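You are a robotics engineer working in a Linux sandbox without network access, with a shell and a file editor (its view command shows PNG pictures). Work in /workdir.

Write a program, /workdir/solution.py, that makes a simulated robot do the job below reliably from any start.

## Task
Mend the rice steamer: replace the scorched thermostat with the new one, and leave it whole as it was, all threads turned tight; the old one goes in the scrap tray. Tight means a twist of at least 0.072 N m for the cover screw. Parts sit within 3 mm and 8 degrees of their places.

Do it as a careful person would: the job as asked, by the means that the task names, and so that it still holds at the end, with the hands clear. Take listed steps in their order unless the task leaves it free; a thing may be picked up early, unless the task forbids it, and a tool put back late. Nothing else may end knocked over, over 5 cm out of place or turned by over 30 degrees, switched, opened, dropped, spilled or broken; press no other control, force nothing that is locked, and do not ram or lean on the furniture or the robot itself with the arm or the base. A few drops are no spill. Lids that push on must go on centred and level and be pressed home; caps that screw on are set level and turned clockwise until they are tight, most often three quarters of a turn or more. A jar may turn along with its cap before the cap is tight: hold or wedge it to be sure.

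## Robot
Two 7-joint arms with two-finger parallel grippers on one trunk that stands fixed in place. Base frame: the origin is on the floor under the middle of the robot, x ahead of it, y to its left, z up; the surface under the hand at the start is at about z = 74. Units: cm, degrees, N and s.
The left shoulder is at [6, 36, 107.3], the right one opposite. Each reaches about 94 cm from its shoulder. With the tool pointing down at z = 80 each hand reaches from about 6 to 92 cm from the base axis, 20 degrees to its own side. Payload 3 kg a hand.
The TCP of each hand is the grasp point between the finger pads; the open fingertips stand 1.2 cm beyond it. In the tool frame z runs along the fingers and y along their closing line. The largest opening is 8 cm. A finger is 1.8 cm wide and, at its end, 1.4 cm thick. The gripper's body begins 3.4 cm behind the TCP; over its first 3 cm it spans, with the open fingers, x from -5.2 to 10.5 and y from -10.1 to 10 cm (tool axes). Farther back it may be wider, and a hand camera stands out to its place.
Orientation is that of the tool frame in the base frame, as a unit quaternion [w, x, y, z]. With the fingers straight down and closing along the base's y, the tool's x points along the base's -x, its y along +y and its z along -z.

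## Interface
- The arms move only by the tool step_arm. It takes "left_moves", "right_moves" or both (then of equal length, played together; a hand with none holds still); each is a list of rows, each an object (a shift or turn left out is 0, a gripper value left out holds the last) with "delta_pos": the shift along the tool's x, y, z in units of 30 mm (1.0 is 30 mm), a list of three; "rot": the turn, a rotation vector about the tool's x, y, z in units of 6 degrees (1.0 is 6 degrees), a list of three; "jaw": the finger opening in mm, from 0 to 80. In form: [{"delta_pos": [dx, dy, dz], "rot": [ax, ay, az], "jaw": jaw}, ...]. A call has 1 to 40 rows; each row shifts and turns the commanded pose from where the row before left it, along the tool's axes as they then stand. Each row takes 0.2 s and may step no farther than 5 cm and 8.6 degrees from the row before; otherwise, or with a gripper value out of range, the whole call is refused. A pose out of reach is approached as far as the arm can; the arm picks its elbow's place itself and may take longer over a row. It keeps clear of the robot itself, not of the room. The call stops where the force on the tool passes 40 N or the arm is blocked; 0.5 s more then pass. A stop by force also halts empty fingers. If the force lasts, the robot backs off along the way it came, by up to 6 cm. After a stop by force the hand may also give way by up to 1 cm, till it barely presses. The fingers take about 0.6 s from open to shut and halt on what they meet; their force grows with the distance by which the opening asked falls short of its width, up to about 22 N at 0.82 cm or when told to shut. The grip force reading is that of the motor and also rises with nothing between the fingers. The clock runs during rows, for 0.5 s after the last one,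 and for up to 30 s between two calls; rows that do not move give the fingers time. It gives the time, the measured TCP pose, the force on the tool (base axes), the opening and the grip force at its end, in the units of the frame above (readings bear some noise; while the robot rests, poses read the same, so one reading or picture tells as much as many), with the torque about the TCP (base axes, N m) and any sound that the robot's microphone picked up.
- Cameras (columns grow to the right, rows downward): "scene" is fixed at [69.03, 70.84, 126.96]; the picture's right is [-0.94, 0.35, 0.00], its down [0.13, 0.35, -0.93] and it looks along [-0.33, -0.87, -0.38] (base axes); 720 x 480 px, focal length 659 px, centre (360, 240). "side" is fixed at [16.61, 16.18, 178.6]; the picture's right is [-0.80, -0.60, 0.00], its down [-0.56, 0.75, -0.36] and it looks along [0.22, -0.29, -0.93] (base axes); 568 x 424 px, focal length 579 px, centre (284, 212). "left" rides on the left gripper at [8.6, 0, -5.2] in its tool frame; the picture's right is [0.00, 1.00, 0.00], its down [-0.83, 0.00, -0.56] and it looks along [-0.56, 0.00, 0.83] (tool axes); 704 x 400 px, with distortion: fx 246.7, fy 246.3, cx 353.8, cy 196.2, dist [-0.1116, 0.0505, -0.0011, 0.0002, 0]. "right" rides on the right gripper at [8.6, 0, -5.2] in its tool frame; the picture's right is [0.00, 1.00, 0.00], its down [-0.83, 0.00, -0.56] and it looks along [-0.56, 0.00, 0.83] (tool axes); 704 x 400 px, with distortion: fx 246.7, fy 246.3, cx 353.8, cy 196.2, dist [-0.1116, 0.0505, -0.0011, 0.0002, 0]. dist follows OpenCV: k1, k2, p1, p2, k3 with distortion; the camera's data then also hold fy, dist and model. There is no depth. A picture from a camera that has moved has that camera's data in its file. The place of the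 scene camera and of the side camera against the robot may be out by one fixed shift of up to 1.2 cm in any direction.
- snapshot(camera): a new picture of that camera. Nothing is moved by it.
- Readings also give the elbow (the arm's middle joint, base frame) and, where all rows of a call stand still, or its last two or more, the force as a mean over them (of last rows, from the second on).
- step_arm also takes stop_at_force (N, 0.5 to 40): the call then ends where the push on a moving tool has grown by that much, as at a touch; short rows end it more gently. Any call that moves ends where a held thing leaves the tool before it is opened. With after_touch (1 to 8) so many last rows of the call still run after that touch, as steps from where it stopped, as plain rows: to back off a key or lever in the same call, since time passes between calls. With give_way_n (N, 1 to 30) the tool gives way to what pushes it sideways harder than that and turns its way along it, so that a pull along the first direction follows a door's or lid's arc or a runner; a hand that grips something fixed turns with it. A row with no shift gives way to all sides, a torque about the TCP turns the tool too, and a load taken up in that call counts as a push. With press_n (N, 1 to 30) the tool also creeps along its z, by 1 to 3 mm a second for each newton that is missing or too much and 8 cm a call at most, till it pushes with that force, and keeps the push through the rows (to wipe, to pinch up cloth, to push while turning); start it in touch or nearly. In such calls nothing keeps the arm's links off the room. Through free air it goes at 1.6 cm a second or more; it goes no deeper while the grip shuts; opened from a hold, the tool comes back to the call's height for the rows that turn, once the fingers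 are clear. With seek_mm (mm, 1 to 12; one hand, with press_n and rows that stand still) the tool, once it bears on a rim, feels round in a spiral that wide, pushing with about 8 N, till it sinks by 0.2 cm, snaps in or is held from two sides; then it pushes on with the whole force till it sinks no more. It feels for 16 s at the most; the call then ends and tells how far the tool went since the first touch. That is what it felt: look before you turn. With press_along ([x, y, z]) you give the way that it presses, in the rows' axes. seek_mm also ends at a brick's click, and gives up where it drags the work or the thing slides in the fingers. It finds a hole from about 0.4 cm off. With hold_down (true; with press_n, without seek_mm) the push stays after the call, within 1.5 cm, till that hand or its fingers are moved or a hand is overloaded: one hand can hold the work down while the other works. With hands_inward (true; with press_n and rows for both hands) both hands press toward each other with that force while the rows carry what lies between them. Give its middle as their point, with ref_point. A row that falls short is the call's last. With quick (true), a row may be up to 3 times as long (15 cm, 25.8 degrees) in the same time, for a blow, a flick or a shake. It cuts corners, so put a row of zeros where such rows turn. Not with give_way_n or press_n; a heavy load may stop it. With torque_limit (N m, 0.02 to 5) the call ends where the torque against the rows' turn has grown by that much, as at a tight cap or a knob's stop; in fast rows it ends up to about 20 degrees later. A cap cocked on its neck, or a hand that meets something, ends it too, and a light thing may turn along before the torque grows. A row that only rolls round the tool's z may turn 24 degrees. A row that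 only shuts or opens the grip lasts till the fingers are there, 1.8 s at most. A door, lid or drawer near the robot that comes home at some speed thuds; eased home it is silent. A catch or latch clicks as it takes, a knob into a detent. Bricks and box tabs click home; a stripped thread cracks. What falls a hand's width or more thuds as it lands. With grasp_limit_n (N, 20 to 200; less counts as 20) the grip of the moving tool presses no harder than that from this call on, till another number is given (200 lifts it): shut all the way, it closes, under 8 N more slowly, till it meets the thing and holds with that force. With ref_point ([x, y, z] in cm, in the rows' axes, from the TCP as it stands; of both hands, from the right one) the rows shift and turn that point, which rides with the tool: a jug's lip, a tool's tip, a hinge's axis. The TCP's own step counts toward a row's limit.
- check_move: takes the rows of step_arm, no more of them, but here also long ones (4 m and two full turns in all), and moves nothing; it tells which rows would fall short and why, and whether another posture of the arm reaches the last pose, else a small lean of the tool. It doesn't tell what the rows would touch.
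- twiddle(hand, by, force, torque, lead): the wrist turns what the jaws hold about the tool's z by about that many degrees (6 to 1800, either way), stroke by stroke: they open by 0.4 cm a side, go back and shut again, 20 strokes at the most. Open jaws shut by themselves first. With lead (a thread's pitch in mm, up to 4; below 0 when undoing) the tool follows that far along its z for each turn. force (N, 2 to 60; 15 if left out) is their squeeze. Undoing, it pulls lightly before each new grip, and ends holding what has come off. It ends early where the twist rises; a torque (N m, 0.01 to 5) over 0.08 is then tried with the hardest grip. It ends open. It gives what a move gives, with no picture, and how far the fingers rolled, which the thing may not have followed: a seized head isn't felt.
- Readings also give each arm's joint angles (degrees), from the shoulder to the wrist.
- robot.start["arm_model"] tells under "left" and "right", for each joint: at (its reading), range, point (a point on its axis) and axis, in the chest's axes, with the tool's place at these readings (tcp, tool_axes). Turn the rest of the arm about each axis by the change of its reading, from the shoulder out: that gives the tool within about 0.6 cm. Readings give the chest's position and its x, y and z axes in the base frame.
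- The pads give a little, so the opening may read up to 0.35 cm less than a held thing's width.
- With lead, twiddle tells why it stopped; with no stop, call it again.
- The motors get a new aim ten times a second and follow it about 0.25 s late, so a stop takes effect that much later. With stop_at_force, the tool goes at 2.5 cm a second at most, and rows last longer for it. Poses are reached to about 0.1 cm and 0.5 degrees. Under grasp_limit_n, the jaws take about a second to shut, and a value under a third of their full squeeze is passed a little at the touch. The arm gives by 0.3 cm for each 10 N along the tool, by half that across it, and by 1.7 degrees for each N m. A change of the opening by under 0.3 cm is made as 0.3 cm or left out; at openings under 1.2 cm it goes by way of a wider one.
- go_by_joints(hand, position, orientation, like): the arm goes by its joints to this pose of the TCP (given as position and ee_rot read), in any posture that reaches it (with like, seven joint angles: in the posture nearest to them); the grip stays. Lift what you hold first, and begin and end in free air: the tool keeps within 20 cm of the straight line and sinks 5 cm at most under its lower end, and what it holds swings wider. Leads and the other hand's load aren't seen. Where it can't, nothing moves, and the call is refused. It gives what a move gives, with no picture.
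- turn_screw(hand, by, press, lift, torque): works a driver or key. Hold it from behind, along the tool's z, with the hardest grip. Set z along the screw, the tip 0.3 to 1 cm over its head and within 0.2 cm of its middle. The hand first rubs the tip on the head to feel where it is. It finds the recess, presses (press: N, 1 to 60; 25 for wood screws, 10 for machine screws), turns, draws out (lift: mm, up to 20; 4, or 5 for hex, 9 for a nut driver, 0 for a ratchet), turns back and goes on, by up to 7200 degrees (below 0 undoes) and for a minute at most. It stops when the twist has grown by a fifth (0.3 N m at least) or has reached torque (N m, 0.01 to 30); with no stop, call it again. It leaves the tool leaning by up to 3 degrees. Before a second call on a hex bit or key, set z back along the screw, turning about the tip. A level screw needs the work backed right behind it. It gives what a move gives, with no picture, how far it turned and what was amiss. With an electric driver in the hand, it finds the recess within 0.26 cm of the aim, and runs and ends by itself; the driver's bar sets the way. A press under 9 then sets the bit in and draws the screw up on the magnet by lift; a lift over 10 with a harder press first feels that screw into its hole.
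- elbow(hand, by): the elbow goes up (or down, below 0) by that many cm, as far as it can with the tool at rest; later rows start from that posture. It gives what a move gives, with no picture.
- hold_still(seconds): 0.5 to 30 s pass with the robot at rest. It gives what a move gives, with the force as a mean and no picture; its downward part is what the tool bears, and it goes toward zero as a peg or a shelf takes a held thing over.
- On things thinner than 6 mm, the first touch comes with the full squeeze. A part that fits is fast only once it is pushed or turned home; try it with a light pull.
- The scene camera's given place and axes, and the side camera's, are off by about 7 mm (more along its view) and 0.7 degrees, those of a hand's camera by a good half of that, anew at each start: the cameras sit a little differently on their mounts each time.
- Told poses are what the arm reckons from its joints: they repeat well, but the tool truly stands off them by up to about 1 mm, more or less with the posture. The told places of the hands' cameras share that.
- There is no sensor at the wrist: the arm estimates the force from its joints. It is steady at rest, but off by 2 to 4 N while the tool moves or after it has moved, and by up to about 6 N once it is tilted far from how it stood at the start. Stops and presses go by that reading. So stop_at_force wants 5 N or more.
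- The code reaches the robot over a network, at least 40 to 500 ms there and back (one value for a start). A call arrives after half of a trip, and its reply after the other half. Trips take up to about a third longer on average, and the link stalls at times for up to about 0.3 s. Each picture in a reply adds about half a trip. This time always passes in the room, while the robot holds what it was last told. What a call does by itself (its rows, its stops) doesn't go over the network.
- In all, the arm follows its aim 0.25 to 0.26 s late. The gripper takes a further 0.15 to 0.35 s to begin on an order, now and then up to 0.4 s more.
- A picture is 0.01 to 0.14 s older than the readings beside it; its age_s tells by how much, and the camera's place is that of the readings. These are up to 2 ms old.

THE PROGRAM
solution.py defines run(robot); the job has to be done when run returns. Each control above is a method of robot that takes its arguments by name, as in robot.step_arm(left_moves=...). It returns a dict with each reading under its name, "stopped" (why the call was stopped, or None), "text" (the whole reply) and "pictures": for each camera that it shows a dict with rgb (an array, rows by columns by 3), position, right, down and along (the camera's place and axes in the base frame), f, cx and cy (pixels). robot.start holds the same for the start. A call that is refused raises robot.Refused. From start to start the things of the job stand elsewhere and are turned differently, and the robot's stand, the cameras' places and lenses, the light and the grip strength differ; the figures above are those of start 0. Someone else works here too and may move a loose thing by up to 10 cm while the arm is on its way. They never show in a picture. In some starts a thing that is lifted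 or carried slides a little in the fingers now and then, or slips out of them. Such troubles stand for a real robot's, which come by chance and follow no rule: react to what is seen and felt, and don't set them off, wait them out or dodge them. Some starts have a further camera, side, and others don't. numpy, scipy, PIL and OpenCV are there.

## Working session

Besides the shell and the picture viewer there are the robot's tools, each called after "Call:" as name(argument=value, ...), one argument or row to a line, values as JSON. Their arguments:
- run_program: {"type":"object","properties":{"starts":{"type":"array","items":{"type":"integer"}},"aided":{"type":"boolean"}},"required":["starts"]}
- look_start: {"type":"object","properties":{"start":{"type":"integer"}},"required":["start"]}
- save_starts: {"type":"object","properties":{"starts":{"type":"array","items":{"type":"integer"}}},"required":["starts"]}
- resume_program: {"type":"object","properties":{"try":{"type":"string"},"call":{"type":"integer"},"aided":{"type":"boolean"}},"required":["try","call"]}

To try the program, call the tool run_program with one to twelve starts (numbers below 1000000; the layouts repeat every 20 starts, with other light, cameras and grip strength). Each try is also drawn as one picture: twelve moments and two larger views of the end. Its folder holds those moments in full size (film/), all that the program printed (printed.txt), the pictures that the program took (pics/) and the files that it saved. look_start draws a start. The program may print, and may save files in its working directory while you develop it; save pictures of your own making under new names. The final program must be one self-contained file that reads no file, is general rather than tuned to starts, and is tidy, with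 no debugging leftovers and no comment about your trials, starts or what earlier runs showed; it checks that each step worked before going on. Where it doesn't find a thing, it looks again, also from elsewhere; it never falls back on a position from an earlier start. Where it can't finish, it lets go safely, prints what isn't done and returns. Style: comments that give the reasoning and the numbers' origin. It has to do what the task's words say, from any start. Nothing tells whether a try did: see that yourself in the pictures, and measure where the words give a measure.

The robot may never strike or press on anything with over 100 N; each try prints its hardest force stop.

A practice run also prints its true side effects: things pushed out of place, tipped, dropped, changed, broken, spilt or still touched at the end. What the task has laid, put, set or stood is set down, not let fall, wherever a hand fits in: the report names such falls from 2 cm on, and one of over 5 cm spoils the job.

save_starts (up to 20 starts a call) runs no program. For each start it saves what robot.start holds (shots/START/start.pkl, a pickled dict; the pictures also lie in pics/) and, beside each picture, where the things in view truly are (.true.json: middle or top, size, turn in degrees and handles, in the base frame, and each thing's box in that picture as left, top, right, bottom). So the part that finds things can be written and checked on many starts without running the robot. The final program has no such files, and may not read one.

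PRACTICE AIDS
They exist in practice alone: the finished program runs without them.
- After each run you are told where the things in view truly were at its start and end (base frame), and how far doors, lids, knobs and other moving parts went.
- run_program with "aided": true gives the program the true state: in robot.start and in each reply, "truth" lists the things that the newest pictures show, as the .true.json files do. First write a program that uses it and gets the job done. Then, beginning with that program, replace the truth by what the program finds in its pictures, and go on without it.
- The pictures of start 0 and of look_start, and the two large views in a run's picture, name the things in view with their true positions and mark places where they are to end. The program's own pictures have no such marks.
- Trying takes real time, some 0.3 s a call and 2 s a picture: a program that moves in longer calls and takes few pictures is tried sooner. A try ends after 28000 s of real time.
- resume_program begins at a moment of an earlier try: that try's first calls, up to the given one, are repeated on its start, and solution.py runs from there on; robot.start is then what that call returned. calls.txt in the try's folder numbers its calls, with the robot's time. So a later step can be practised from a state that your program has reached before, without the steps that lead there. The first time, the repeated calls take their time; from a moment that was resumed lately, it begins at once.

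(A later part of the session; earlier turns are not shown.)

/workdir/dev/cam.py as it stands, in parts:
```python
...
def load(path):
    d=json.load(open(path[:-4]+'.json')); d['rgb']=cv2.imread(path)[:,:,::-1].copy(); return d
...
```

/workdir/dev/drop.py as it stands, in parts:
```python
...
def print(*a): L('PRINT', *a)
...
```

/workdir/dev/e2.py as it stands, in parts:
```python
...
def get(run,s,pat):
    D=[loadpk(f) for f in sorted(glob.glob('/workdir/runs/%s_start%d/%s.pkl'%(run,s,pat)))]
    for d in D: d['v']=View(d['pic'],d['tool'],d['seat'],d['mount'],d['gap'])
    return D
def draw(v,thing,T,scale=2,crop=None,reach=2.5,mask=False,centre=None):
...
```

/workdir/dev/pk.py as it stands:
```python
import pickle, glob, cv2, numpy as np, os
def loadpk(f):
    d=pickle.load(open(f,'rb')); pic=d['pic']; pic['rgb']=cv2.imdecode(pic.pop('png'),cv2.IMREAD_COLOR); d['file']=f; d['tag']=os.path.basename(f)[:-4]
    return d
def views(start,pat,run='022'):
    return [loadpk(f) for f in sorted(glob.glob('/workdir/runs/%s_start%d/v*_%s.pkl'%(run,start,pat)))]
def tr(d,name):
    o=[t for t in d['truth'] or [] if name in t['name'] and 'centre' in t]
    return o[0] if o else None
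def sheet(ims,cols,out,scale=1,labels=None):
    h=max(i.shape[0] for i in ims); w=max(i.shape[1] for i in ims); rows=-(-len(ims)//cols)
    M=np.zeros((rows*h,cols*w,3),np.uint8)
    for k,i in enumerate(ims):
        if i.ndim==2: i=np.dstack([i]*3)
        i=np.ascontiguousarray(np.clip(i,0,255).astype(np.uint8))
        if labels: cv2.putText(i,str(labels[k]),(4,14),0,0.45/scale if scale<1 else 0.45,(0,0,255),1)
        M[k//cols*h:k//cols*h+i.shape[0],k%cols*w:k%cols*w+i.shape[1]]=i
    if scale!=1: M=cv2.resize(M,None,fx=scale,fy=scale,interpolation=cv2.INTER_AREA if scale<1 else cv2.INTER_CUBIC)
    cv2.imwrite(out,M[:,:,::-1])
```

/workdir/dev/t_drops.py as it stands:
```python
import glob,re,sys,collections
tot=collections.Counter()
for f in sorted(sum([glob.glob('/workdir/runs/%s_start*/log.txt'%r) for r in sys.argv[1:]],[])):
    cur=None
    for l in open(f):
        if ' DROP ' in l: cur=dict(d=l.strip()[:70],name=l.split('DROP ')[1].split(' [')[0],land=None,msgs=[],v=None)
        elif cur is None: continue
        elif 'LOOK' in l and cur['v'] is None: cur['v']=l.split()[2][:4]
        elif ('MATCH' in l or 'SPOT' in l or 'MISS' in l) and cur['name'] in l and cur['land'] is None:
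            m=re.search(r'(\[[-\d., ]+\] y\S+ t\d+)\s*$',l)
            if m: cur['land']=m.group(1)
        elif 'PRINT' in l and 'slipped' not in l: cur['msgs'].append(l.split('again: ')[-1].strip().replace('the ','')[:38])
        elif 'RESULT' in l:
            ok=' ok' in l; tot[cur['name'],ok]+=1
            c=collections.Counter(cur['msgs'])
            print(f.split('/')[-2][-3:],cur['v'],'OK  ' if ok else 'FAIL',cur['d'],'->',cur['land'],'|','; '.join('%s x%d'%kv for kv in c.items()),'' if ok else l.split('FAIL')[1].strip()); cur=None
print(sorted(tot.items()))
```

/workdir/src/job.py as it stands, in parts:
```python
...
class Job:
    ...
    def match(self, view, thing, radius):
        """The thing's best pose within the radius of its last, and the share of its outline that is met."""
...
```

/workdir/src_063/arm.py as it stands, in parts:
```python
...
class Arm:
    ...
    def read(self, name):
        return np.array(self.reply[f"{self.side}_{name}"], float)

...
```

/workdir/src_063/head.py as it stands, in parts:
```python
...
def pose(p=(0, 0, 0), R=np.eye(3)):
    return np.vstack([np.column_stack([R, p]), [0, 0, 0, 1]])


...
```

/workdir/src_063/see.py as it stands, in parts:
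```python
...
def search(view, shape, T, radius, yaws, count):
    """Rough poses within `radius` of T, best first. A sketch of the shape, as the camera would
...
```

```bash
cd /workdir; python3 dev/t_drops.py 064 | sed 's/  */ /g' | cut -c1-250
```

```text
252 v050 OK 578 DROP lever [54.1 3.43 22.02] take-out-lever -> [54.6, 3.4, 88.8] y-90.0 t0 | 
252 v059 OK 687 DROP spring [57.72 3.42 27.06] take-out-spring -> [58.2, 3.0, 87.9] y-91.0 t15 | 
252 v074 OK 842 DROP old thermostat [ 47.66 -21.91 11.71] scrap-old -> [47.7, -21.8, 77.5] y-91.0 t0 | 
252 v085 OK 953 DROP new thermostat [ 65.98 -15.51 18.61] put-in -> [66.3, -15.4, 77.1] y-145.0 t0 | 
252 v094 FAIL 1035 DROP spring [57.08 14.54 23.58] put-back-spring -> [57.2, 16.6, 75.8] y75.0 t180 | the spring cannot be found
252 v108 OK 1156 DROP screwdriver [41.36 -7.69 27. ] -lift-driver -> [41.8, -4.7, 76.8] y-91.0 t0 | 
253 v052 OK 588 DROP lever [57.03 -5.91 21.96] take-out-lever -> [57.6, -8.1, 75.8] y-90.0 t0 | lever first had to be moved into open. x1 
253 v089 FAIL 1025 DROP lever [54.23 8.38 21.85] put-in -> [55.4, 5.4, 86.6] y-93.0 t11 | fingers were stopped short of lever. x6 the fingers were stopped short of the lever
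253 v105 FAIL 1229 DROP screwdriver [43.68 -1.21 29.47] -lift-driver -> [44.1, 1.9, 76.8] y-88.0 t0 | right hand was stopped on its way. x6 the right hand was stopped on its way
254 v057 FAIL 658 DROP old thermostat [ 53.95 -12.07 22.05] scrap-old -> [57.5, -8.1, 77.1] y-64.0 t90 | the old thermostat cannot be found
254 v071 FAIL 809 DROP screwdriver [42.3 -2.87 12. ] -lift-driver -> None | the screwdriver cannot be found
255 v053 FAIL 596 DROP cover [54.7 23.14 22.09] take-off-cover -> [54.9, 18.9, 82.8] y-83.0 t51 | fingers did not close on cover. x6 the fingers did not close on the cover
255 v067 FAIL 805 DROP screwdriver [45.05 0.1 30.95] -lift-driver -> None | the screwdriver cannot be found
259 v055 OK 668 DROP cover [50.22 36.91 11.91] take-off-cover -> [50.1, 36.9, 77.1] y-90.0 t0 | 
259 v064 OK 780 DROP lever [47.25 -0.61 22.06] take-out-lever -> [47.2, 0.1, 75.8] y-90.0 t0 | lever first had to be moved into open. x1 
259 v081 OK 1009 DROP old thermostat [ 38.05 -11.9 5.33] scrap-old -> [38.0, -11.9, 77.5] y-97.0 t0 | 
259 v087 OK 1086 DROP new thermostat [55.15 0.21 15.13] put-in -> [55.1, 0.3, 77.1] y-18.0 t0 | new thermostat first had to be moved i x1 
259 v099 OK 1282 DROP lever [ 50.56 -18.34 22.05] put-in -> [51.1, -18.2, 75.8] y-91.0 t0 | 
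259 v119 OK 1513 DROP screwdriver [31.96 2.33 19.5 ] -lift-driver -> [32.2, 5.3, 76.8] y-91.0 t0 | 
259 v128 OK 1616 DROP screwdriver [44.99 0. 31.06] -lift-driver -> [42.6, -3.9, 76.8] y-28.0 t0 | screwdriver first had to be moved into x1 
400 v048 OK 535 DROP cover [47.85 8.4 18.65] take-off-cover -> [47.8, 8.4, 90.7] y-90.0 t0 | 
400 v051 OK 598 DROP lever [ 49.68 -19.96 22.05] take-out-lever -> [49.6, -17.7, 75.8] y-91.0 t0 | 
400 v064 OK 745 DROP old thermostat [ 37.76 -17. 8.23] scrap-old -> [37.8, -17.1, 77.5] y-90.0 t0 | 
400 v075 FAIL 858 DROP new thermostat [50.38 1.82 21.97] put-in -> [56.3, 0.7, 77.1] y36.0 t90 | the new thermostat cannot be found
400 v089 FAIL 1003 DROP screwdriver [37. -1.6 28.66] -lift-driver -> [36.9, 0.6, 76.8] y-87.0 t22 | right hand was stopped on its way. x6 the right hand was stopped on its way
401 v051 OK 530 DROP cover [60.25 31.82 5.26] take-off-cover -> [60.2, 32.0, 77.1] y-90.0 t0 | 
401 v055 OK 600 DROP lever [ 60.81 -23.56 21.96] take-out-lever -> [61.4, -25.3, 75.8] y-90.0 t0 | 
401 v067 FAIL 706 DROP spring [55.19 40.01 28.05] take-out-spring -> [47.1, 52.5, 74.6] y-91.0 t0 | the spring cannot be found
401 v079 OK 782 DROP old thermostat [57.81 8.2 21.97] scrap-old -> [57.9, 8.3, 87.1] y-91.0 t0 | 
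401 v090 OK 898 DROP new thermostat [61.13 -8.15 18.68] put-in -> [61.1, -8.1, 77.1] y111.0 t0 | 
401 v100 FAIL 988 DROP screwdriver [45.02 0.04 31.03] -lift-driver -> [45.4, 5.5, 76.8] y-91.0 t0 | there is no room for a hand at the screwdriver
402 v049 OK 642 DROP cover [47.87 13.45 22.06] take-off-cover -> [47.9, 13.4, 90.7] y-90.0 t0 | 
402 v058 OK 769 DROP lever [ 49.72 -14.97 22.17] take-out-lever -> [49.7, -13.7, 75.8] y-91.0 t0 | 
402 v070 OK 901 DROP spring [47.84 13.45 16.11] take-out-spring -> [47.9, 13.5, 87.6] y-90.0 t0 | 
402 v072 OK 957 DROP old thermostat [47.77 13.46 21.99] scrap-old -> [47.9, 13.5, 87.1] y-89.0 t0 | 
402 v083 OK 1092 DROP new thermostat [54.06 1.13 21.99] put-in -> [54.8, -0.3, 77.1] y93.0 t0 | new thermostat first had to be moved i x1 
402 v093 FAIL 1228 DROP spring [49.72 21.12 23.49] put-back-spring -> [50.4, 20.5, 86.3] y71.0 t148 | the spring cannot be found
402 v105 OK 1320 DROP screwdriver [31.54 2.33 27.01] -lift-driver -> [31.6, 5.2, 76.8] y-90.0 t0 | 
402 v114 FAIL 1427 DROP screwdriver [44.99 -0.02 31.08] -lift-driver -> [42.7, 11.7, 88.2] y141.0 t155 | the screwdriver cannot be found
403 v048 FAIL 556 DROP cover [58.99 15.23 21.97] take-off-cover -> [58.2, 15.1, 84.3] y-84.0 t74 | fingers did not close on cover. x6 the fingers did not close on the cover
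403 v062 FAIL 788 DROP screwdriver [45.05 0.01 31.07] -lift-driver -> None | the screwdriver cannot be found
404 v050 OK 653 DROP lever [ 59.71 -15.02 22.16] take-out-lever -> [59.8, -13.2, 75.8] y-90.0 t0 | 
404 v065 FAIL 837 DROP old thermostat [50.61 -4.8 22.04] scrap-old -> [47.8, -0.1, 77.1] y119.0 t90 | the old thermostat cannot be found
404 v087 FAIL 1066 DROP screwdriver [42.94 1.37 28.6 ] -lift-driver -> [45.9, 16.8, 76.1] y59.0 t166 | there is no room for a hand at the screwdriver
405 v054 OK 629 DROP lever [ 55.59 -23.55 14.71] take-out-lever -> [55.8, -23.7, 75.8] y-88.0 t0 | 
405 v067 OK 788 DROP old thermostat [ 42.9 -17.04 11.75] scrap-old -> [42.6, -17.1, 77.5] y-90.0 t0 | 
405 v080 OK 938 DROP spring [53.02 8.46 18.72] put-back-spring -> [53.3, 8.8, 87.9] y-89.0 t14 | 
405 v089 OK 1060 DROP lever [ 55.63 -23.59 11.52] put-in -> [56.0, -23.6, 75.8] y-90.0 t0 | 
405 v109 OK 1282 DROP screwdriver [36.86 -2.81 26.94] -lift-driver -> [37.2, 0.2, 76.8] y-90.0 t0 | screwdriver first had to be moved into x1 
406 v052 OK 575 DROP cover [60.06 36.83 5.27] take-off-cover -> [60.1, 36.9, 77.1] y-90.0 t0 | 
406 v057 OK 678 DROP spring [57.69 13.54 16.18] take-out-spring -> [57.8, 13.4, 87.6] y-90.0 t0 | 
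406 v065 OK 772 DROP old thermostat [ 47.71 -12.16 21.92] scrap-old -> [47.1, -13.7, 77.5] y-90.0 t0 | 
406 v078 OK 923 DROP spring [55.96 32.5 25.7 ] put-back-spring -> [56.3, 33.3, 77.1] y-91.0 t0 | 
406 v093 FAIL 1087 DROP lever [54.9 9.85 22.06] put-in -> [56.3, 8.7, 86.3] y58.0 t121 | the lever cannot be found
406 v107 OK 1222 DROP screwdriver [41.68 1.86 3.73] -lift-driver -> [41.8, 5.0, 76.8] y-90.0 t0 | 
406 v110 OK 1277 DROP screwdriver [41.73 1.75 4.5 ] -lift-driver -> [41.8, 4.8, 76.8] y-90.0 t0 | 
[(('cover', False), 2), (('cover', True), 5), (('lever', False), 2), (('lever', True), 10), (('new thermostat', False), 1), (('new thermostat', True), 4), (('old thermostat', False), 2), (('old thermostat', True), 7), (('screwdriver', False), 8), (('
```

```bash
cd /workdir && awk '/DROP screwdriver/{f=1} f' runs/064_start253/log.txt | sed 's/  */ /g' | grep -v "MATCH\|LOOK" | sed -n '14,48p' | cut -c1-270
```

```text
 1258 r recover/overlook/travel n4 [37.69 -2.63 27.94] y-0.2 F [0.4 1.1 0.2] Tz 0.02 gap 0.0 J[35 -1 5] J7 33.7 E[ 12 -31 139] 
 1260 r overlook/travel/move n6 [50.01 -2.86 27.99] y0.2 F [ 0.3 0.5 -0.8] Tz 0.03 gap 0.0 J[30 15 2] J7 28.6 E[ 20 -28 136] 
 1260 SPOT screwdriver [43.96 -2.94 0.73] y-89.5 l7.0 moved 0.04 [0.9] 0.1s driver [44.1, 1.9, 76.8] y-88.0 t0
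 1262 r pick/jaws n2 [49.99 -2.86 28. ] y0.2 F [ 0.3 0.4 -0.8] Tz 0.02 gap 2.6 J[30 15 2] J7 28.7 E[ 20 -28 136] 
 1264 r pick/hover/travel n8 [49.98 -2.83 28.03] y95.8 F [0.6 1.5 0.7] Tz 0.1 gap 2.6 J[25 15 8] J7 -66.5 E[ 20 -28 136] 
 1266 r hover/travel/move n7 [44.01 -1.58 21.99] y90.1 F [-1. 1.7 -0.3] Tz 0.02 gap 2.6 J[27 -2 12] J7 -86.7 E[ 11 -31 139] 
 1268 r hover/travel/move n6 [43.91 -1.59 7.06] y89.5 F [-1.3 2.3 0.3] Tz -0.03 gap 2.6 J[26 20 17] J7 -111.4 E[ 22 -26 134] 
 1268 SPOT screwdriver [44.06 -2.83 0.74] y-88.7 l7.0 moved 0.15 [0.68, 0.22, 0.17, 0.27, 0.14, 0.13, 0.26] 0.8s driver [44.1, 1.9, 76.8] y-88.0 t0
 1270 r pick/jaws n2 [43.91 -1.59 7.08] y89.5 F [-1.4 2.3 0.4] Tz -0.04 gap 2.6 J[26 20 17] J7 -111.4 E[ 22 -26 134] 
 1273 r lift/grasp/move n3 [44.21 -2.64 3.8 ] y90.8 F [-0.8 1.4 0.1] Tz 0.09 gap 2.6 J[24 26 17] J7 -121.0 E[ 24 -25 132] 
 1274 r grasp/settle/move n3 [44.1 -2.58 3.8 ] y90.8 F [-0.7 1.1 0.1] Tz 0.11 gap 2.6 J[25 26 18] J7 -121.0 E[ 24 -25 132] 
 1276 r lift/grasp/move n7 [44.13 -1.54 1.56] y90.4 F [-1.9 2.6 -0.8] Tz 0.01 gap 2.6 J[25 30 18] J7 -122.8 E[ 25 -24 131] 
 1277 r grasp/settle/move n3 [44.02 -1.47 1.63] y90.6 F [-2.1 2.3 -1. ] Tz -0.04 gap 2.6 J[24 30 19] J7 -123.8 E[ 25 -24 131] 
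 1279 r grasp/close/jaws n2 [44.02 -1.48 1.63] y90.7 F [-2.1 2.1 -1. ] Tz -0.04 gap 0.55 J[24 30 19] J7 -123.7 E[ 25 -24 131] 
 1280 r lift/grasp/close n1 [44.02 -1.48 1.63] y90.7 F [-2.1 2.1 -1.1] Tz -0.04 gap 0.55 J[24 30 19] J7 -123.7 E[ 25 -24 131] 
 1281 r pick/lift n5 [43.97 -1.47 2.41] y90.7 F [-1.8 1.9 -2. ] Tz -0.01 gap 0.55 J[25 29 18] J7 -122.0 E[ 25 -24 131] 
 1283 r pick/lift/move n5 [44.04 -1.49 4.64] y90.8 F [-0.5 1.5 -1.2] Tz -0.05 gap 0.55 J[26 25 17] J7 -117.3 E[ 23 -25 133] 
 1289 r pick/set_down/travel n20 [44.08 -1.49 22.02] y-137.2 F [-0.7 2.6 -1.5] Tz -0.12 gap 0.55 J[-56 -56 82] J7 118.3 E[ -2 -10 126] 
 1289 PRINT Trying again: the right hand was stopped on its way.
 1290 r pick n2 [44.09 -1.51 22.02] y-137.2 F [-0.8 2.7 -1.4] Tz -0.11 gap 0.55 J[-56 -56 82] J7 118.3 E[ -2 -10 126] 
 1291 r travel n15 [44.05 -1.37 22.56] y-137.2 F [-1.1 2. -0.6] Tz -0.02 gap 0.55 J[-55 -56 82] J7 118.9 E[ -2 -10 126] 
 1291 PRINT Trying again: the right hand was stopped on its way.
 1292 r pick n2 [44.05 -1.37 22.56] y-137.2 F [-1.2 2.1 -0.6] Tz -0.03 gap 0.55 J[-55 -56 82] J7 118.8 E[ -2 -10 126] 
 1293 r travel n15 [44.08 -1.53 23.78] y-136.9 F [-2.2 0.8 0. ] Tz 0.01 gap 0.55 J[-57 -67 78] J7 118.9 E[ -3 -8 121] 
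 1293 PRINT Trying again: the right hand was stopped on its way.
 1294 r pick n2 [44.06 -1.48 23.75] y-136.7 F [-2.4 1.1 0.3] Tz 0.07 gap 0.55 J[-57 -67 78] J7 118.9 E[ -3 -8 121] 
 1295 r travel n14 [44.07 -1.61 24.81] y-136.4 F [-0.8 1.9 -1. ] Tz -0.08 gap 0.55 J[-56 -62 78] J7 118.6 E[ -3 -9 123] 
 1295 PRINT Trying again: the right hand was stopped on its way.
 1296 r pick n2 [44.07 -1.57 24.79] y-136.4 F [-1. 1.8 -0.9] Tz -0.06 gap 0.55 J[-56 -63 78] J7 118.6 E[ -3 -9 123] 
 1297 r travel n14 [44. -1.53 25.2 ] y-135.9 F [-0.9 2.6 -1.3] Tz -0.02 gap 0.55 J[-56 -62 77] J7 118.5 E[ -3 -9 124] 
 1297 PRINT Trying again: the right hand was stopped on its way.
 1298 r pick n2 [44.01 -1.52 25.2 ] y-135.9 F [-0.9 2.6 -1.3] Tz -0.03 gap 0.55 J[-56 -62 77] J7 118.5 E[ -3 -9 124] 
 1299 r travel n14 [43.93 -1.37 26.01] y-135.2 F [-1.5 2.8 -1.8] Tz -0.1 gap 0.55 J[-57 -67 76] J7 118.8 E[ -3 -8 122] 
 1299 PRINT Trying again: the right hand was stopped on its way.
 1300 r pick n2 [43.92 -1.39 25.98] y-135.2 F [-1.3 2.8 -1.8] Tz -0.09 gap 0.55 J[-56 -67 76] J7 118.8 E[ -3 -8 122] 
```

```bash
cd /workdir && awk '/DROP screwdriver/{f=1} f' runs/064_start400/log.txt | sed 's/  */ /g' | grep -v "MATCH\|LOOK" | sed -n '14,44p' | cut -c1-270
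```

```text
 1032 r recover/overlook/travel n4 [31.01 -3.19 27.99] y0.1 F [ 1.4 -1.4 -0.4] Tz 0.08 gap 0.0 J[ 28 -11 16] J7 35.0 E[ 7 -33 140] 
 1034 r overlook/travel/move n6 [43.22 -4.1 27.97] y0.1 F [ 0.7 1.4 -1.5] Tz 0.27 gap 0.0 J[24 5 12] J7 30.6 E[ 15 -30 138] 
 1034 SPOT screwdriver [37.21 -4.04 0.73] y-85.1 l7.0 moved 0.01 [0.92] 0.1s driver [36.9, 0.6, 76.8] y-87.0 t22
 1035 r pick/jaws n2 [43.21 -4.09 27.97] y0.1 F [ 0.7 1.4 -1.4] Tz 0.27 gap 2.58 J[24 5 12] J7 30.6 E[ 15 -30 138] 
 1038 r pick/hover/travel n8 [43.22 -4.01 27.96] y99.9 F [ 1.3 -0.8 -2.2] Tz 0.09 gap 2.58 J[20 5 16] J7 -69.8 E[ 15 -30 138] 
 1040 r hover/travel/move n7 [37.05 -2.66 22.07] y94.9 F [ 2.4 -0.8 -1.4] Tz 0.17 gap 2.58 J[ 31 -12 13] J7 -91.2 E[ 6 -34 140] 
 1041 r hover/travel/move n6 [37.09 -2.76 7.03] y94.4 F [ 1.2 -1.5 0.8] Tz 0.15 gap 2.58 J[33 14 16] J7 -125.8 E[ 18 -26 136] 
 1041 SPOT screwdriver [37.23 -3.95 0.74] y-85.4 l7.0 moved 0.09 [0.69, 0.25, 0.29, 0.29, 0.15, 0.12, 0.67] 0.7s driver [36.9, 0.6, 76.8] y-87.0 t22
 1043 r pick/jaws n2 [37.09 -2.75 7.04] y94.4 F [ 1.2 -1.4 0.6] Tz 0.14 gap 2.58 J[33 14 16] J7 -125.8 E[ 18 -26 136] 
 1046 r lift/grasp/move n3 [37.29 -3.74 3.81] y94.6 F [ 0.3 -1.2 0. ] Tz 0.16 gap 2.58 J[32 20 16] J7 -137.6 E[ 20 -24 134] 
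 1047 r grasp/settle/move n3 [37.19 -3.75 3.78] y94.4 F [ 0.8 -1.2 -0.6] Tz 0.15 gap 2.58 J[32 20 16] J7 -137.5 E[ 20 -24 134] 
 1049 r lift/grasp/move n7 [37.17 -2.62 1.61] y94.8 F [ 0.7 -1.7 -0.8] Tz 0.31 gap 2.58 J[33 25 16] J7 -143.7 E[ 22 -23 133] 
 1050 r grasp/settle/move n3 [37.18 -2.62 1.61] y94.5 F [-0.3 -0.9 -1.7] Tz 0.19 gap 2.58 J[32 25 16] J7 -142.5 E[ 22 -23 133] 
 1052 r grasp/close/jaws n2 [37.17 -2.62 1.61] y94.5 F [-0.4 -1.2 -1.5] Tz 0.21 gap 0.53 J[32 25 16] J7 -142.5 E[ 22 -23 133] 
 1053 r lift/grasp/close n1 [37.17 -2.62 1.61] y94.5 F [-0.5 -0.9 -1.7] Tz 0.21 gap 0.53 J[32 25 16] J7 -142.5 E[ 22 -23 133] 
 1054 r pick/lift n5 [37.16 -2.64 2.35] y94.5 F [ 1.1 -0.6 -2.1] Tz -0.01 gap 0.53 J[32 24 16] J7 -140.2 E[ 22 -23 133] 
 1056 r pick/lift/move n5 [37.1 -2.57 4.61] y94.5 F [ 1.1 -0.1 -3.4] Tz 0.09 gap 0.53 J[32 19 16] J7 -133.5 E[ 20 -24 134] 
 1063 r pick/set_down/travel n20 [37.17 -2.55 22.04] y-135.2 F [ 0.4 -0.8 -1.2] Tz 0.08 gap 0.53 J[-42 -64 76] J7 118.5 E[ -9 -12 123] 
 1063 PRINT Trying again: the right hand was stopped on its way.
 1064 r pick n2 [37.17 -2.55 22.04] y-135.2 F [ 0.2 -0.7 -1.2] Tz 0.09 gap 0.53 J[-42 -64 76] J7 118.5 E[ -9 -12 123] 
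 1065 r travel n15 [37.27 -2.63 23.19] y-134.9 F [ 1.6 -0.2 -2.1] Tz 0.01 gap 0.53 J[-44 -72 74] J7 118.7 E[-10 -10 119] 
 1065 PRINT Trying again: the right hand was stopped on its way.
 1066 r pick n2 [37.19 -2.66 23.16] y-134.9 F [ 1.4 -1.3 -1.8] Tz 0.01 gap 0.53 J[-44 -72 74] J7 118.8 E[-10 -10 119] 
 1066 r travel n14 [37.2 -2.65 23.65] y-134.8 F [ 0.7 -0.8 -2.1] Tz -0.01 gap 0.53 J[-44 -72 73] J7 119.1 E[-10 -10 120] 
 1066 PRINT Trying again: the right hand was stopped on its way.
 1068 r pick n2 [37.21 -2.65 23.65] y-134.8 F [ 0.8 -0.8 -2. ] Tz 0.01 gap 0.53 J[-44 -72 73] J7 119.0 E[-10 -10 120] 
 1068 r travel n14 [37.23 -2.63 24.03] y-134.3 F [ 1.3 -2. -1.8] Tz 0.0 gap 0.53 J[-44 -73 73] J7 118.7 E[-10 -10 119] 
 1068 PRINT Trying again: the right hand was stopped on its way.
 1069 r pick n2 [37.22 -2.64 24.02] y-134.3 F [ 1.2 -2.1 -1.8] Tz 0.01 gap 0.53 J[-44 -73 73] J7 118.8 E[-10 -10 119] 
 1070 r travel n14 [37.2 -2.65 24.45] y-134.3 F [ 2.3 -1. -2.7] Tz 0.12 gap 0.53 J[-44 -73 72] J7 119.0 E[-10 -10 119] 
 1070 PRINT Trying again: the right hand was stopped on its way.
```

```bash
cd /workdir && awk '/1025 DROP lever/{f=1} f' runs/064_start253/log.txt | sed 's/  */ /g' | grep -v "overlook" | sed -n '18,44p' | cut -c1-250; python3 dev/t_rec.py 064 252 v094 5 spring | sed 's/  */ /g'; python3 dev/t_rec.py 064 254 v057 5 old | sed 's/  */ /g'; python3 dev/t_rec.py 064 404 v065 5 old | sed 's/  */ /g'
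```

```text
 1053 MATCH lever 4 [55.84 5.43 13. ] y-3.6 l0.0 -0.09 lever [55.4, 5.4, 86.6] y-93.0 t11
 1053 MATCH lever 4 [55.28 5.42 10.5 ] y-3.5 l0.0 +0.30 lever [55.4, 5.4, 86.6] y-93.0 t11
 1061 LOOK v093_r_put-in_recover drift 0.079
 1061 MATCH lever 4 [58.84 4.35 0. ] y178.9 l0.0 -0.01 lever [55.4, 5.4, 86.6] y-93.0 t11
 1061 MATCH lever 4 [54.5 5.83 13. ] y-1.1 l0.0 +0.15 lever [55.4, 5.4, 86.6] y-93.0 t11
 1061 MATCH lever 4 [55.42 5.32 10.5 ] y-4.1 l0.0 +0.31 lever [55.4, 5.4, 86.6] y-93.0 t11
 1068 LOOK v094_r_put-in_spot drift 0.065
 1068 SPOT lever [55.34 5.37 10.5 ] y-3.5 l0.0 moved 0.09 [0.81, 0.81, 0.73, 0.58, 0.53, 0.55, 0.51] 1.0s lever [55.4, 5.4, 86.6] y-93.0 t11
 1072 r put_in/pick/jaws n2 [61.36 5.45 27.95] y0.2 F [-1.2 0.7 -0.5] Tz 0.12 gap 4.99 J[26 48 13] J7 36.2 E[ 31 -22 122] 
 1074 r pick/hover/travel n8 [61.32 5.46 27.97] y-93.2 F [-1.2 1.3 -0.1] Tz 0.17 gap 4.99 J[ 48 52 -32] J7 118.8 E[ 29 -17 122] 
 1078 r hover/travel/move n6 [55.76 5.33 22.01] y-93.6 F [-1. 0.9 -0.4] Tz 0.09 gap 4.99 J[ 81 31 -48] J7 116.7 E[ 15 -16 131] 
 1080 UNWIND right [ 80.9 31.3 -47.7 101.6 26.8 58.9 116.7] [ 77.5 29.6 -43.5 101.8 23.8 58. 118.5] [55.76 5.33 22. ] None
 1081 r hover/travel/move n4 [55.75 5.36 17.54] y-93.6 F [-0.5 1. 0.5] Tz -0.02 gap 4.99 J[ 76 33 -41] J7 116.9 E[ 17 -15 130] 
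 1081 LOOK v095_r_put-in_spot drift 0.173
 1081 MISS lever [55.34 5.37 10.5 ] y-3.5 l0.0 moved 0.00 [0.48, 0.36, 0.33, 0.17, 0.48, 0.49, 0.51, 0.48, 0.45, 0.33, 0.34, 0.3, 0.31] 1.2s lever [55.4, 5.4, 86.6] y-93.0 t11
 1087 UNWIND right [ 68.7 22.6 -33.1 99.4 13.9 61.9 30.9] [ 55. 20.3 -17.3 99.5 6.7 61.1 35.4] [55.79 5.38 26.99] None
 1089 LOOK v096_r_put-in_spot drift 0.055
 1089 SPOT lever [55.32 5.42 10.5 ] y-3.3 l0.0 moved 0.05 [0.85, 0.85, 0.73, 0.59, 0.56, 0.54, 0.52] 1.4s lever [55.4, 5.4, 86.6] y-93.0 t11
 1094 r pick/hover/travel n8 [61.3 5.36 27.98] y-93.3 F [-0.5 0.8 -1.1] Tz 0.04 gap 4.99 J[ 47 51 -31] J7 118.9 E[ 29 -18 122] 
 1097 r hover/travel/move n6 [55.76 5.37 21.99] y-93.7 F [-1.9 0. 0.3] Tz -0.01 gap 4.99 J[ 80 31 -47] J7 117.3 E[ 16 -16 131] 
 1099 UNWIND right [ 80.2 31.1 -46.9 101.5 26.1 58.9 117.3] [ 78.1 30. -44.2 101.6 24.1 58.4 118.4] [55.75 5.38 22. ] None
 1101 r hover/travel/move n4 [55.78 5.35 17.54] y-93.7 F [-1.7 1.1 -0.7] Tz 0.07 gap 4.99 J[ 76 33 -42] J7 116.8 E[ 17 -15 130] 
 1103 r lift/grasp/move n3 [55.74 5.35 14.56] y-93.2 F [-0.5 1.4 -0.1] Tz 0.09 gap 4.99 J[ 75 36 -40] J7 115.3 E[ 17 -14 129] 
 1104 r grasp/settle/move n3 [55.74 5.43 14.53] y-93.2 F [ 0.1 1.6 -0.3] Tz 0.11 gap 4.99 J[ 75 36 -39] J7 115.3 E[ 17 -14 129] 
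 1106 r lift/grasp/move n7 [55.67 5.44 13.03] y-93.1 F [-0.6 0.3 0.6] Tz 0.03 gap 4.99 J[ 74 37 -38] J7 114.5 E[ 18 -14 129] STOP in row 5 the force on the tool changed by as much as was asked; the commanded 
 1107 r lift/grasp/jaws n2 [55.73 5.38 13.02] y-93.1 F [ 0. 0.6 -0.2] Tz 0.05 gap 4.99 J[ 74 37 -38] J7 114.5 E[ 18 -14 129] 
 1109 r lift/grasp/move n5 [55.78 5.34 17.52] y-93.7 F [-0.8 0.2 -1.4] Tz 0.1 gap 4.99 J[ 76 33 -41] J7 117.2 E[ 17 -15 130] 
== 064 252 spring last [57.18 14.54 22.31] steamer [57.75 3.46 14.6 ]
v094 tcp [63. 14. 28.] | [56.2 13.5 0. ] l0 -0.06 | [63.5 8.6 11.8] l0 -0.38 | [57.2 29.5 1.3] l0 -0.21 | [50.2 2.6 10.5] l0 -0.15 2s 
v095 tcp [66. 6. 28.] | [40.4 -3.4 0. ] l0 -0.19 | [51.6 7.4 11.8] l0 -0.30 | [59. 22.8 1.3] l0 -0.24 | [57.2 11.9 10.5] l0 -0.22 2s 
v096 tcp [66. 24. 28.] | [56.2 13.1 0. ] l0 -0.19 | [65.2 5.1 11.8] l0 -0.34 | [60. 23. 1.3] l0 -0.28 | [57.1 3.9 10.5] l0 -0.34 2s ([57.2, 16.6, 75.8], 180)
v097 tcp [72. 15. 28.] | [58.8 13.5 0. ] l0 -0.14 | [54.8 10.5 11.8] l0 -0.26 | [61.1 30.6 1.3] l0 -0.19 | [64.3 -0.7 10.5] l0 -0.26 2s ([57.2, 16.6, 75.8], 180)
v098 tcp [51. 15. 28.] | [59.5 13.5 0. ] l0 -0.06 | [50.6 0.9 11.8] l0 -0.35 | [61.4 22.9 1.3] l0 -0.15 | [57. 3. 10.5] l0 -0.18 2s ([57.2, 16.6, 75.8], 180)
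== 064 254 old last [ 53.92 -12.08 19.67] steamer [57.96 8.58 14.6 ]
v057 tcp [ 60. -12. 28.] | [ 48.7 -12.2 0.4] l0 -0.24 | [57.8 7.7 10. ] l0 -0.16 | [ 54. -10.5 0.4] l0 -0.16 | [65.3 12.7 10.2] l0 -0.34 5s ([57.5, -8.1, 77.1], 90)
v058 tcp [ 63. -21. 28.] | [58.6 -1.7 0.4] l0 -0.19 | [58. 7.4 10. ] l0 -0.21 | [ 69.4 -25.4 0.4] l0 -0.21 | [65.5 12.1 10.2] l0 -0.30 5s ([57.5, -8.1, 77.1], 90)
v059 tcp [63. -3. 28.] | [57.7 -8.2 0.4] l0 -0.20 | [57.9 8.1 10. ] l0 -0.16 | [ 69.2 -24.1 0.4] l0 -0.26 | [65.2 12.2 10.2] l0 -0.30 5s ([57.5, -8.1, 77.1], 90)
v060 tcp [ 69. -12. 28.] | [ 58.4 -19. 0.4] l0 -0.16 | [58.2 7.7 10. ] l0 -0.16 | [ 54.4 -10.5 0.4] l0 -0.22 | [60.3 17.2 10.2] l0 -0.34 6s ([57.5, -8.1, 77.1], 90)
v061 tcp [ 48. -12. 28.] | [ 48.7 -19.5 0.4] l0 -0.12 | [57.4 7.6 10. ] l0 -0.17 | [ 67.4 -24.6 0.4] l0 -0.19 | [65.4 13.4 10.2] l0 -0.33 6s ([57.5, -8.1, 77.1], 90)
== 064 404 old last [50.59 -4.79 19.64] steamer [57.88 13.39 14.6 ]
v065 tcp [57. -5. 28.] | [47.3 -0.3 0.4] l0 -0.17 | [57.5 12.7 10. ] l0 -0.17 | [68.8 9.6 0.4] l0 -0.21 | [65.1 17.9 10.2] l0 -0.31 6s ([47.8, -0.1, 77.1], 90)
v066 tcp [ 59. -14. 28.] | [58.5 3.1 0.4] l0 -0.24 | [57.6 12.4 10. ] l0 -0.23 | [49.9 -5.7 0.4] l0 -0.26 | [60. 22.4 10.2] l0 -0.26x 6s ([47.8, -0.1, 77.1], 90)
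v067 tcp [60. 4. 28.] | [47.1 -0.5 0.4] l0 -0.06 | [57.7 13.1 10. ] l0 -0.08 | [50.1 -5.3 0.4] l0 -0.24 | [55.3 21.8 10.2] l0 -0.34 6s ([47.8, -0.1, 77.1], 90)
v068 tcp [66. -5. 28.] | [47.1 -0.5 0.4] l0 -0.09 | [57.8 12.7 10. ] l0 -0.19 | [ 69.5 -10.2 0.4] l0 -0.21 | [60.2 22.2 10.2] l0 -0.30x 6s ([47.8, -0.1, 77.1], 90)
v069 tcp [45. -5. 28.] | [ 44.1 -16.9 0.4] l0 -0.15 | [57.1 12.7 10. ] l0 -0.14 | [49.2 -5.8 0.4] l0 -0.21 | [59. 16.1 10.2] l0 -0.27 6s ([47.8, -0.1, 77.1], 90)
```

```bash
cd /workdir && python3 - <<'EOF'
import pickle,glob,re,numpy as np
s=pickle.load(open(glob.glob('shots/*/start.pkl')[0],'rb'))
for k in('left','right'): print(k,s['arm_model'][k]['range'])
for side in 'lr':
    v=[]
    for f in glob.glob('runs/06[24]_start*/log.txt'):
        for l in open(f):
            m=re.match(r'\s*\d+\s+%s (\S*) .*J\[\s*(-?\d+)\s+(-?\d+)\s+(-?\d+)\] J7 (\S+)'%side,l)
            if m: v.append(float(m.group(5)))
    v=np.array(v); print(side,len(v),v.min(),v.max(),np.histogram(v,np.arange(-180,181,15))[0])
EOF
```

```text
left [[-164.0, 164.0], [-99.0, 99.0], [-164.0, 164.0], [6.0, 174.0], [-164.0, 164.0], [-33.0, 179.0], [-209.0, 119.0]]
right [[-164.0, 164.0], [-99.0, 99.0], [-164.0, 164.0], [6.0, 174.0], [-164.0, 164.0], [-33.0, 179.0], [-209.0, 119.0]]
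l 7627 -202.1 107.8 [ 154  231   39   19   16   53   40  174  120    3    6 1025  474 1010
  893   21  589  368   84  471    0    0    0    0]
r 5458 -175.5 119.1 [ 27   4  47  89  11 524 225 164 500 529  28   9 463 873 886 991   2   1
   1  84   0   0   0   0]
```

```bash
cd /workdir && cat > /tmp/v1.py <<'EOF'
exec(open('/workdir/dev/e2.py').read())
rows=[]
for s,pat,c in ((254,'v05[789]*',(57.5,-8.1,1.9)),(404,'v06[578]*',(47.8,-0.1,1.9)),(252,'v09[678]*',(57.2,16.6,0.6)),(400,'v07[578]*',(56.3,0.7,1.9))):
    D=get('064',s,pat)
    rows.append(np.hstack([draw(d['v'],None,pose(c),4,(90,60),centre=np.array(c)) for d in D[:3]]))
cv2.imwrite('/tmp/a.png',np.vstack(rows)[:,:,::-1])
EOF
python3 /tmp/v1.py
```

```text
(no output)
```

View /tmp/a.png

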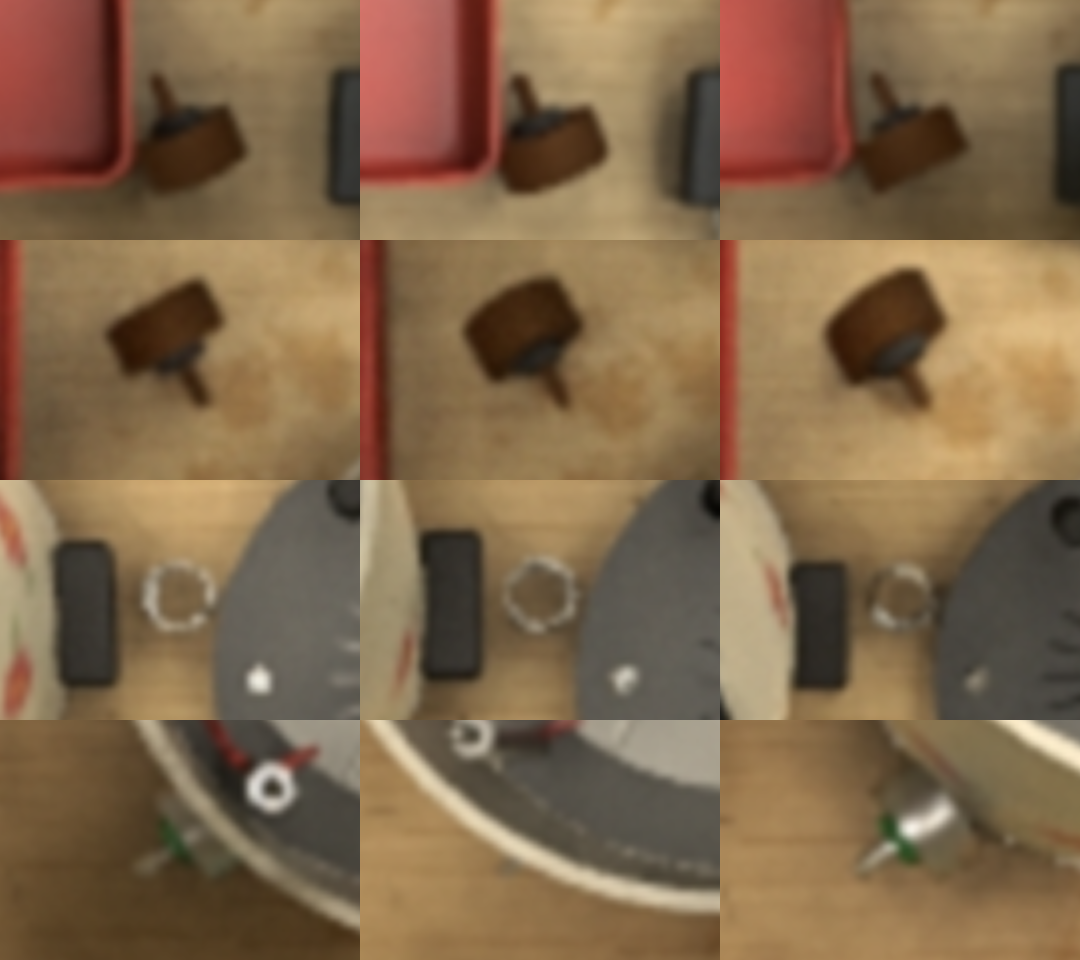

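```bash
cd /workdir && cat > /tmp/t1.py <<'EOF'
exec(open('/workdir/dev/e2.py').read())
import re,collections
cases=collections.OrderedDict()
for f in sorted(glob.glob('/workdir/runs/0[56]*_start*/log.txt')):
    last=None
    for l in open(f):
        if 'LOOK' in l: last=l.split()[2]
        m=re.search(r'scorch (\[[-\d., ]+\]) y(\S+) t(\d+)',l)
        if m and last and 60<int(m.group(3))<120 and ('MATCH' in l or 'SPOT' in l or 'MISS' in l):
            cases.setdefault((f.split('/')[-2],m.group(1),m.group(2),m.group(3)),[]).append(last[:4])
for k,v in cases.items(): print(k,sorted(set(v)))
EOF
python3 /tmp/t1.py | cut -c1-220
```

```text
('063_start262', '[51.3, 10.4, 87.6]', '177.0', '90') ['v056', 'v057', 'v058', 'v059', 'v060', 'v061', 'v062', 'v063', 'v064', 'v065', 'v066', 'v067', 'v068']
('064_start254', '[57.5, -8.1, 77.1]', '-64.0', '90') ['v057', 'v058', 'v059', 'v060', 'v061', 'v062', 'v063', 'v064', 'v065', 'v066', 'v067']
('064_start404', '[47.8, -0.1, 77.1]', '119.0', '90') ['v065', 'v066', 'v067', 'v068', 'v069', 'v070', 'v071', 'v072', 'v073', 'v074', 'v075', 'v076', 'v077', 'v078']
('064_start404', '[48.6, -12.3, 77.5]', '74.0', '90') ['v080', 'v081', 'v082', 'v083', 'v084', 'v085']
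```

```bash
cd /workdir && grep -l "scorch .* t9[0-9]\|scorch .* t8[0-9]" runs/*/log.txt | tr '\n' ' '; awk '/837 DROP old/{f=1} f' runs/064_start404/log.txt | sed 's/  */ /g' | grep "SPOT\|MISS\|PRINT\|RESULT\|LOOK\|release" | sed -n '6,52p' | cut -c1-200
```

```text
runs/041_start162/log.txt runs/048_start162/log.txt runs/063_start262/log.txt runs/064_start254/log.txt runs/064_start404/log.txt  889 LOOK v069_r_scrap-old_recover drift 0.073
 898 LOOK v070_r_scrap-old_spot drift 0.070
 898 MISS old thermostat [50.59 -4.79 0.4 ] y0.1 l0.0 moved 0.00 [0.19, 0.19, 0.2, 0.22, 0.21, 0.3, 0.47, 0.4, 0.41, 0.54, 0.27] 0.2s scorch [47.8, -0.1, 77.1] y119.0 t90
 901 LOOK v071_r_scrap-old_spot drift 0.069
 901 MISS old thermostat [50.59 -4.79 0.4 ] y0.1 l0.0 moved 0.00 [0.19, 0.22, 0.21, 0.23, 0.23, 0.26, 0.25, 0.31, 0.38, 0.29, 0.27] 0.3s scorch [47.8, -0.1, 77.1] y119.0 t90
 905 LOOK v072_r_scrap-old_spot drift 0.081
 905 MISS old thermostat [50.59 -4.79 0.4 ] y0.1 l0.0 moved 0.00 [0.22, 0.22, 0.18, 0.24, 0.22, 0.33, 0.39, 0.36, 0.42, 0.3, 0.33] 0.3s scorch [47.8, -0.1, 77.1] y119.0 t90
 910 LOOK v073_r_scrap-old_spot drift 0.099
 910 SPOT old thermostat [47.09 -0.49 0.4 ] y0.1 l0.0 moved 5.55 [0.12, 0.15, 0.14, 0.1, 0.14, 0.28, 0.29, 0.61, 0.29, 0.41, 0.25] 0.3s scorch [47.8, -0.1, 77.1] y119.0 t90
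 921 LOOK v074_r_scrap-old_spot drift 0.100
 921 MISS old thermostat [47.09 -0.49 0.4 ] y0.1 l0.0 moved 0.00 [0.53, 0.29, 0.45, 0.39, 0.39, 0.53, 0.4, 0.32, 0.18, 0.28, 0.13] 0.3s scorch [47.8, -0.1, 77.1] y119.0 t90
 926 LOOK v075_r_scrap-old_spot drift 0.040
 926 MISS old thermostat [47.09 -0.49 0.4 ] y0.1 l0.0 moved 0.00 [0.44, 0.46, 0.23, 0.44, 0.46, 0.34, 0.3, 0.33, 0.31, 0.3, 0.39] 0.3s scorch [47.8, -0.1, 77.1] y119.0 t90
 933 LOOK v076_r_scrap-old_spot drift 0.098
 933 MISS old thermostat [47.09 -0.49 0.4 ] y0.1 l0.0 moved 0.00 [0.4, 0.36, 0.29, 0.39, 0.35, 0.39, 0.33, 0.31, 0.4, 0.33, 0.24] 0.3s scorch [47.8, -0.1, 77.1] y119.0 t90
 938 LOOK v077_r_scrap-old_spot drift 0.112
 938 MISS old thermostat [47.09 -0.49 0.4 ] y0.1 l0.0 moved 0.00 [0.52, 0.48, 0.53, 0.53, 0.52, 0.26, 0.49, 0.29, 0.23, 0.34, 0.37] 0.3s scorch [47.8, -0.1, 77.1] y119.0 t90
 944 LOOK v078_r_scrap-old_spot drift 0.094
 944 SPOT old thermostat [47.08 -0.39 0.4 ] y0.1 l0.0 moved 0.09 [0.59, 0.6, 0.45, 0.25, 0.59, 0.37, 0.35, 0.27] 0.2s scorch [47.8, -0.1, 77.1] y119.0 t90
 975 LOOK v079_r_scrap-old_spot drift 0.044
 975 SPOT scrap tray [ 47.91 -12.04 0. ] y-89.9 l0.0 moved 0.18 [0.66, 0.15, 0.44, 0.21, 0.22, 0.24, 0.39] 0.5s scrap [47.8, -12.0, 76.6] y-90.0 t0
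 988 r set_down/release/jaws n2 [ 47.95 -12.01 3.21] y-0.0 F [-0.8 -0.8 0.7] Tz 0.01 gap 4.8 J[24 23 5] J7 34.6 E[ 24 -27 133] 
 990 r set_down/release/move n5 [ 47.93 -12.02 8.71] y-0.0 F [ 0.2 -1.6 -1.7] Tz -0.1 gap 4.8 J[22 14 7] J7 32.8 E[ 20 -29 136] 
 990 LOOK v080_r_scrap-old_spot drift 0.011
 990 MISS old thermostat [ 47.94 -12.01 0.4 ] y-45.0 l0.0 moved 0.00 [0.45, 0.33, 0.36, 0.35, 0.36, 0.27, 0.31, 0.24, 0.4, 0.4, 0.27] 0.4s scorch [48.6, -12.3, 77.5] y74.0 t90
 995 LOOK v081_r_scrap-old_spot drift 0.095
 995 MISS old thermostat [ 47.94 -12.01 0.4 ] y-45.0 l0.0 moved 0.00 [0.27, 0.29, 0.28, 0.29, 0.28, 0.47, 0.36, 0.35, 0.33, 0.43, 0.26] 0.3s scorch [48.6, -12.3, 77.5] y74.0 t90
 1000 LOOK v082_r_scrap-old_spot drift 0.050
 1000 MISS old thermostat [ 47.94 -12.01 0.4 ] y-45.0 l0.0 moved 0.00 [0.53, 0.5, 0.52, 0.54, 0.51, 0.45, 0.27, 0.33, 0.36, 0.34, 0.52] 0.3s scorch [48.6, -12.3, 77.5] y74.0 t90
 1004 LOOK v083_r_scrap-old_spot drift 0.063
 1004 MISS old thermostat [ 47.94 -12.01 0.4 ] y-45.0 l0.0 moved 0.00 [0.35, 0.35, 0.3, 0.29, 0.35, 0.42, 0.33, 0.25, 0.36, 0.24, 0.26] 0.3s scorch [48.6, -12.3, 77.5] y74.0 t90
 1008 LOOK v084_r_scrap-old_spot drift 0.083
 1008 MISS old thermostat [ 47.94 -12.01 0.4 ] y-45.0 l0.0 moved 0.00 [0.51, 0.57, 0.54, 0.5, 0.54, 0.45, 0.32, 0.34, 0.2, 0.37, 0.37] 0.3s scorch [48.6, -12.3, 77.5] y74.0 t90
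 1013 LOOK v085_r_scrap-old_spot drift 0.027
 1013 MISS old thermostat [ 47.94 -12.01 0.4 ] y-45.0 l0.0 moved 0.00 [0.45, 0.46, 0.49, 0.45, 0.49, 0.3, 0.32, 0.35, 0.42, 0.37, 0.27] 0.3s scorch [48.6, -12.3, 77.5] y74.0 t90
 1013 RESULT scrap_old FAIL the old thermostat cannot be found
 1031 l set_down/release/jaws n2 [46.78 39.52 1.35] y0.0 F [1.5 0.2 0.7] Tz 0.02 gap 4.17 J[-2 20 -2] J7 -6.9 E[ 25 37 134] 
 1032 l set_down/release/move n5 [46.77 39.53 6.8 ] y0.0 F [ 1. 0.1 -1.5] Tz 0.04 gap 4.17 J[-1 9 -4] J7 -5.6 E[ 19 37 137] 
 1046 LOOK v086_r_-lift-driver_spot drift 0.209
 1046 SPOT screwdriver [41.56 0.39 0.75] y-90.3 l7.0 moved 0.04 [0.74, 0.27, 0.73, 0.11, 0.15, 0.23, 0.27] 0.7s driver [41.8, 5.2, 76.8] y-90.0 t0
 1068 PRINT Trying again: the screwdriver slipped out of the fingers.
 1072 LOOK v087_r_-lift-driver_recover drift 0.063
 1078 LOOK v088_r_-lift-driver_recover drift 0.090
 1083 LOOK v089_r_-lift-driver_recover drift 0.082
 1091 LOOK v090_r_-lift-driver_recover drift 0.114
 1097 LOOK v091_r_-lift-driver_recover drift 0.062
 1103 LOOK v092_r_-lift-driver_spot drift 0.102
```

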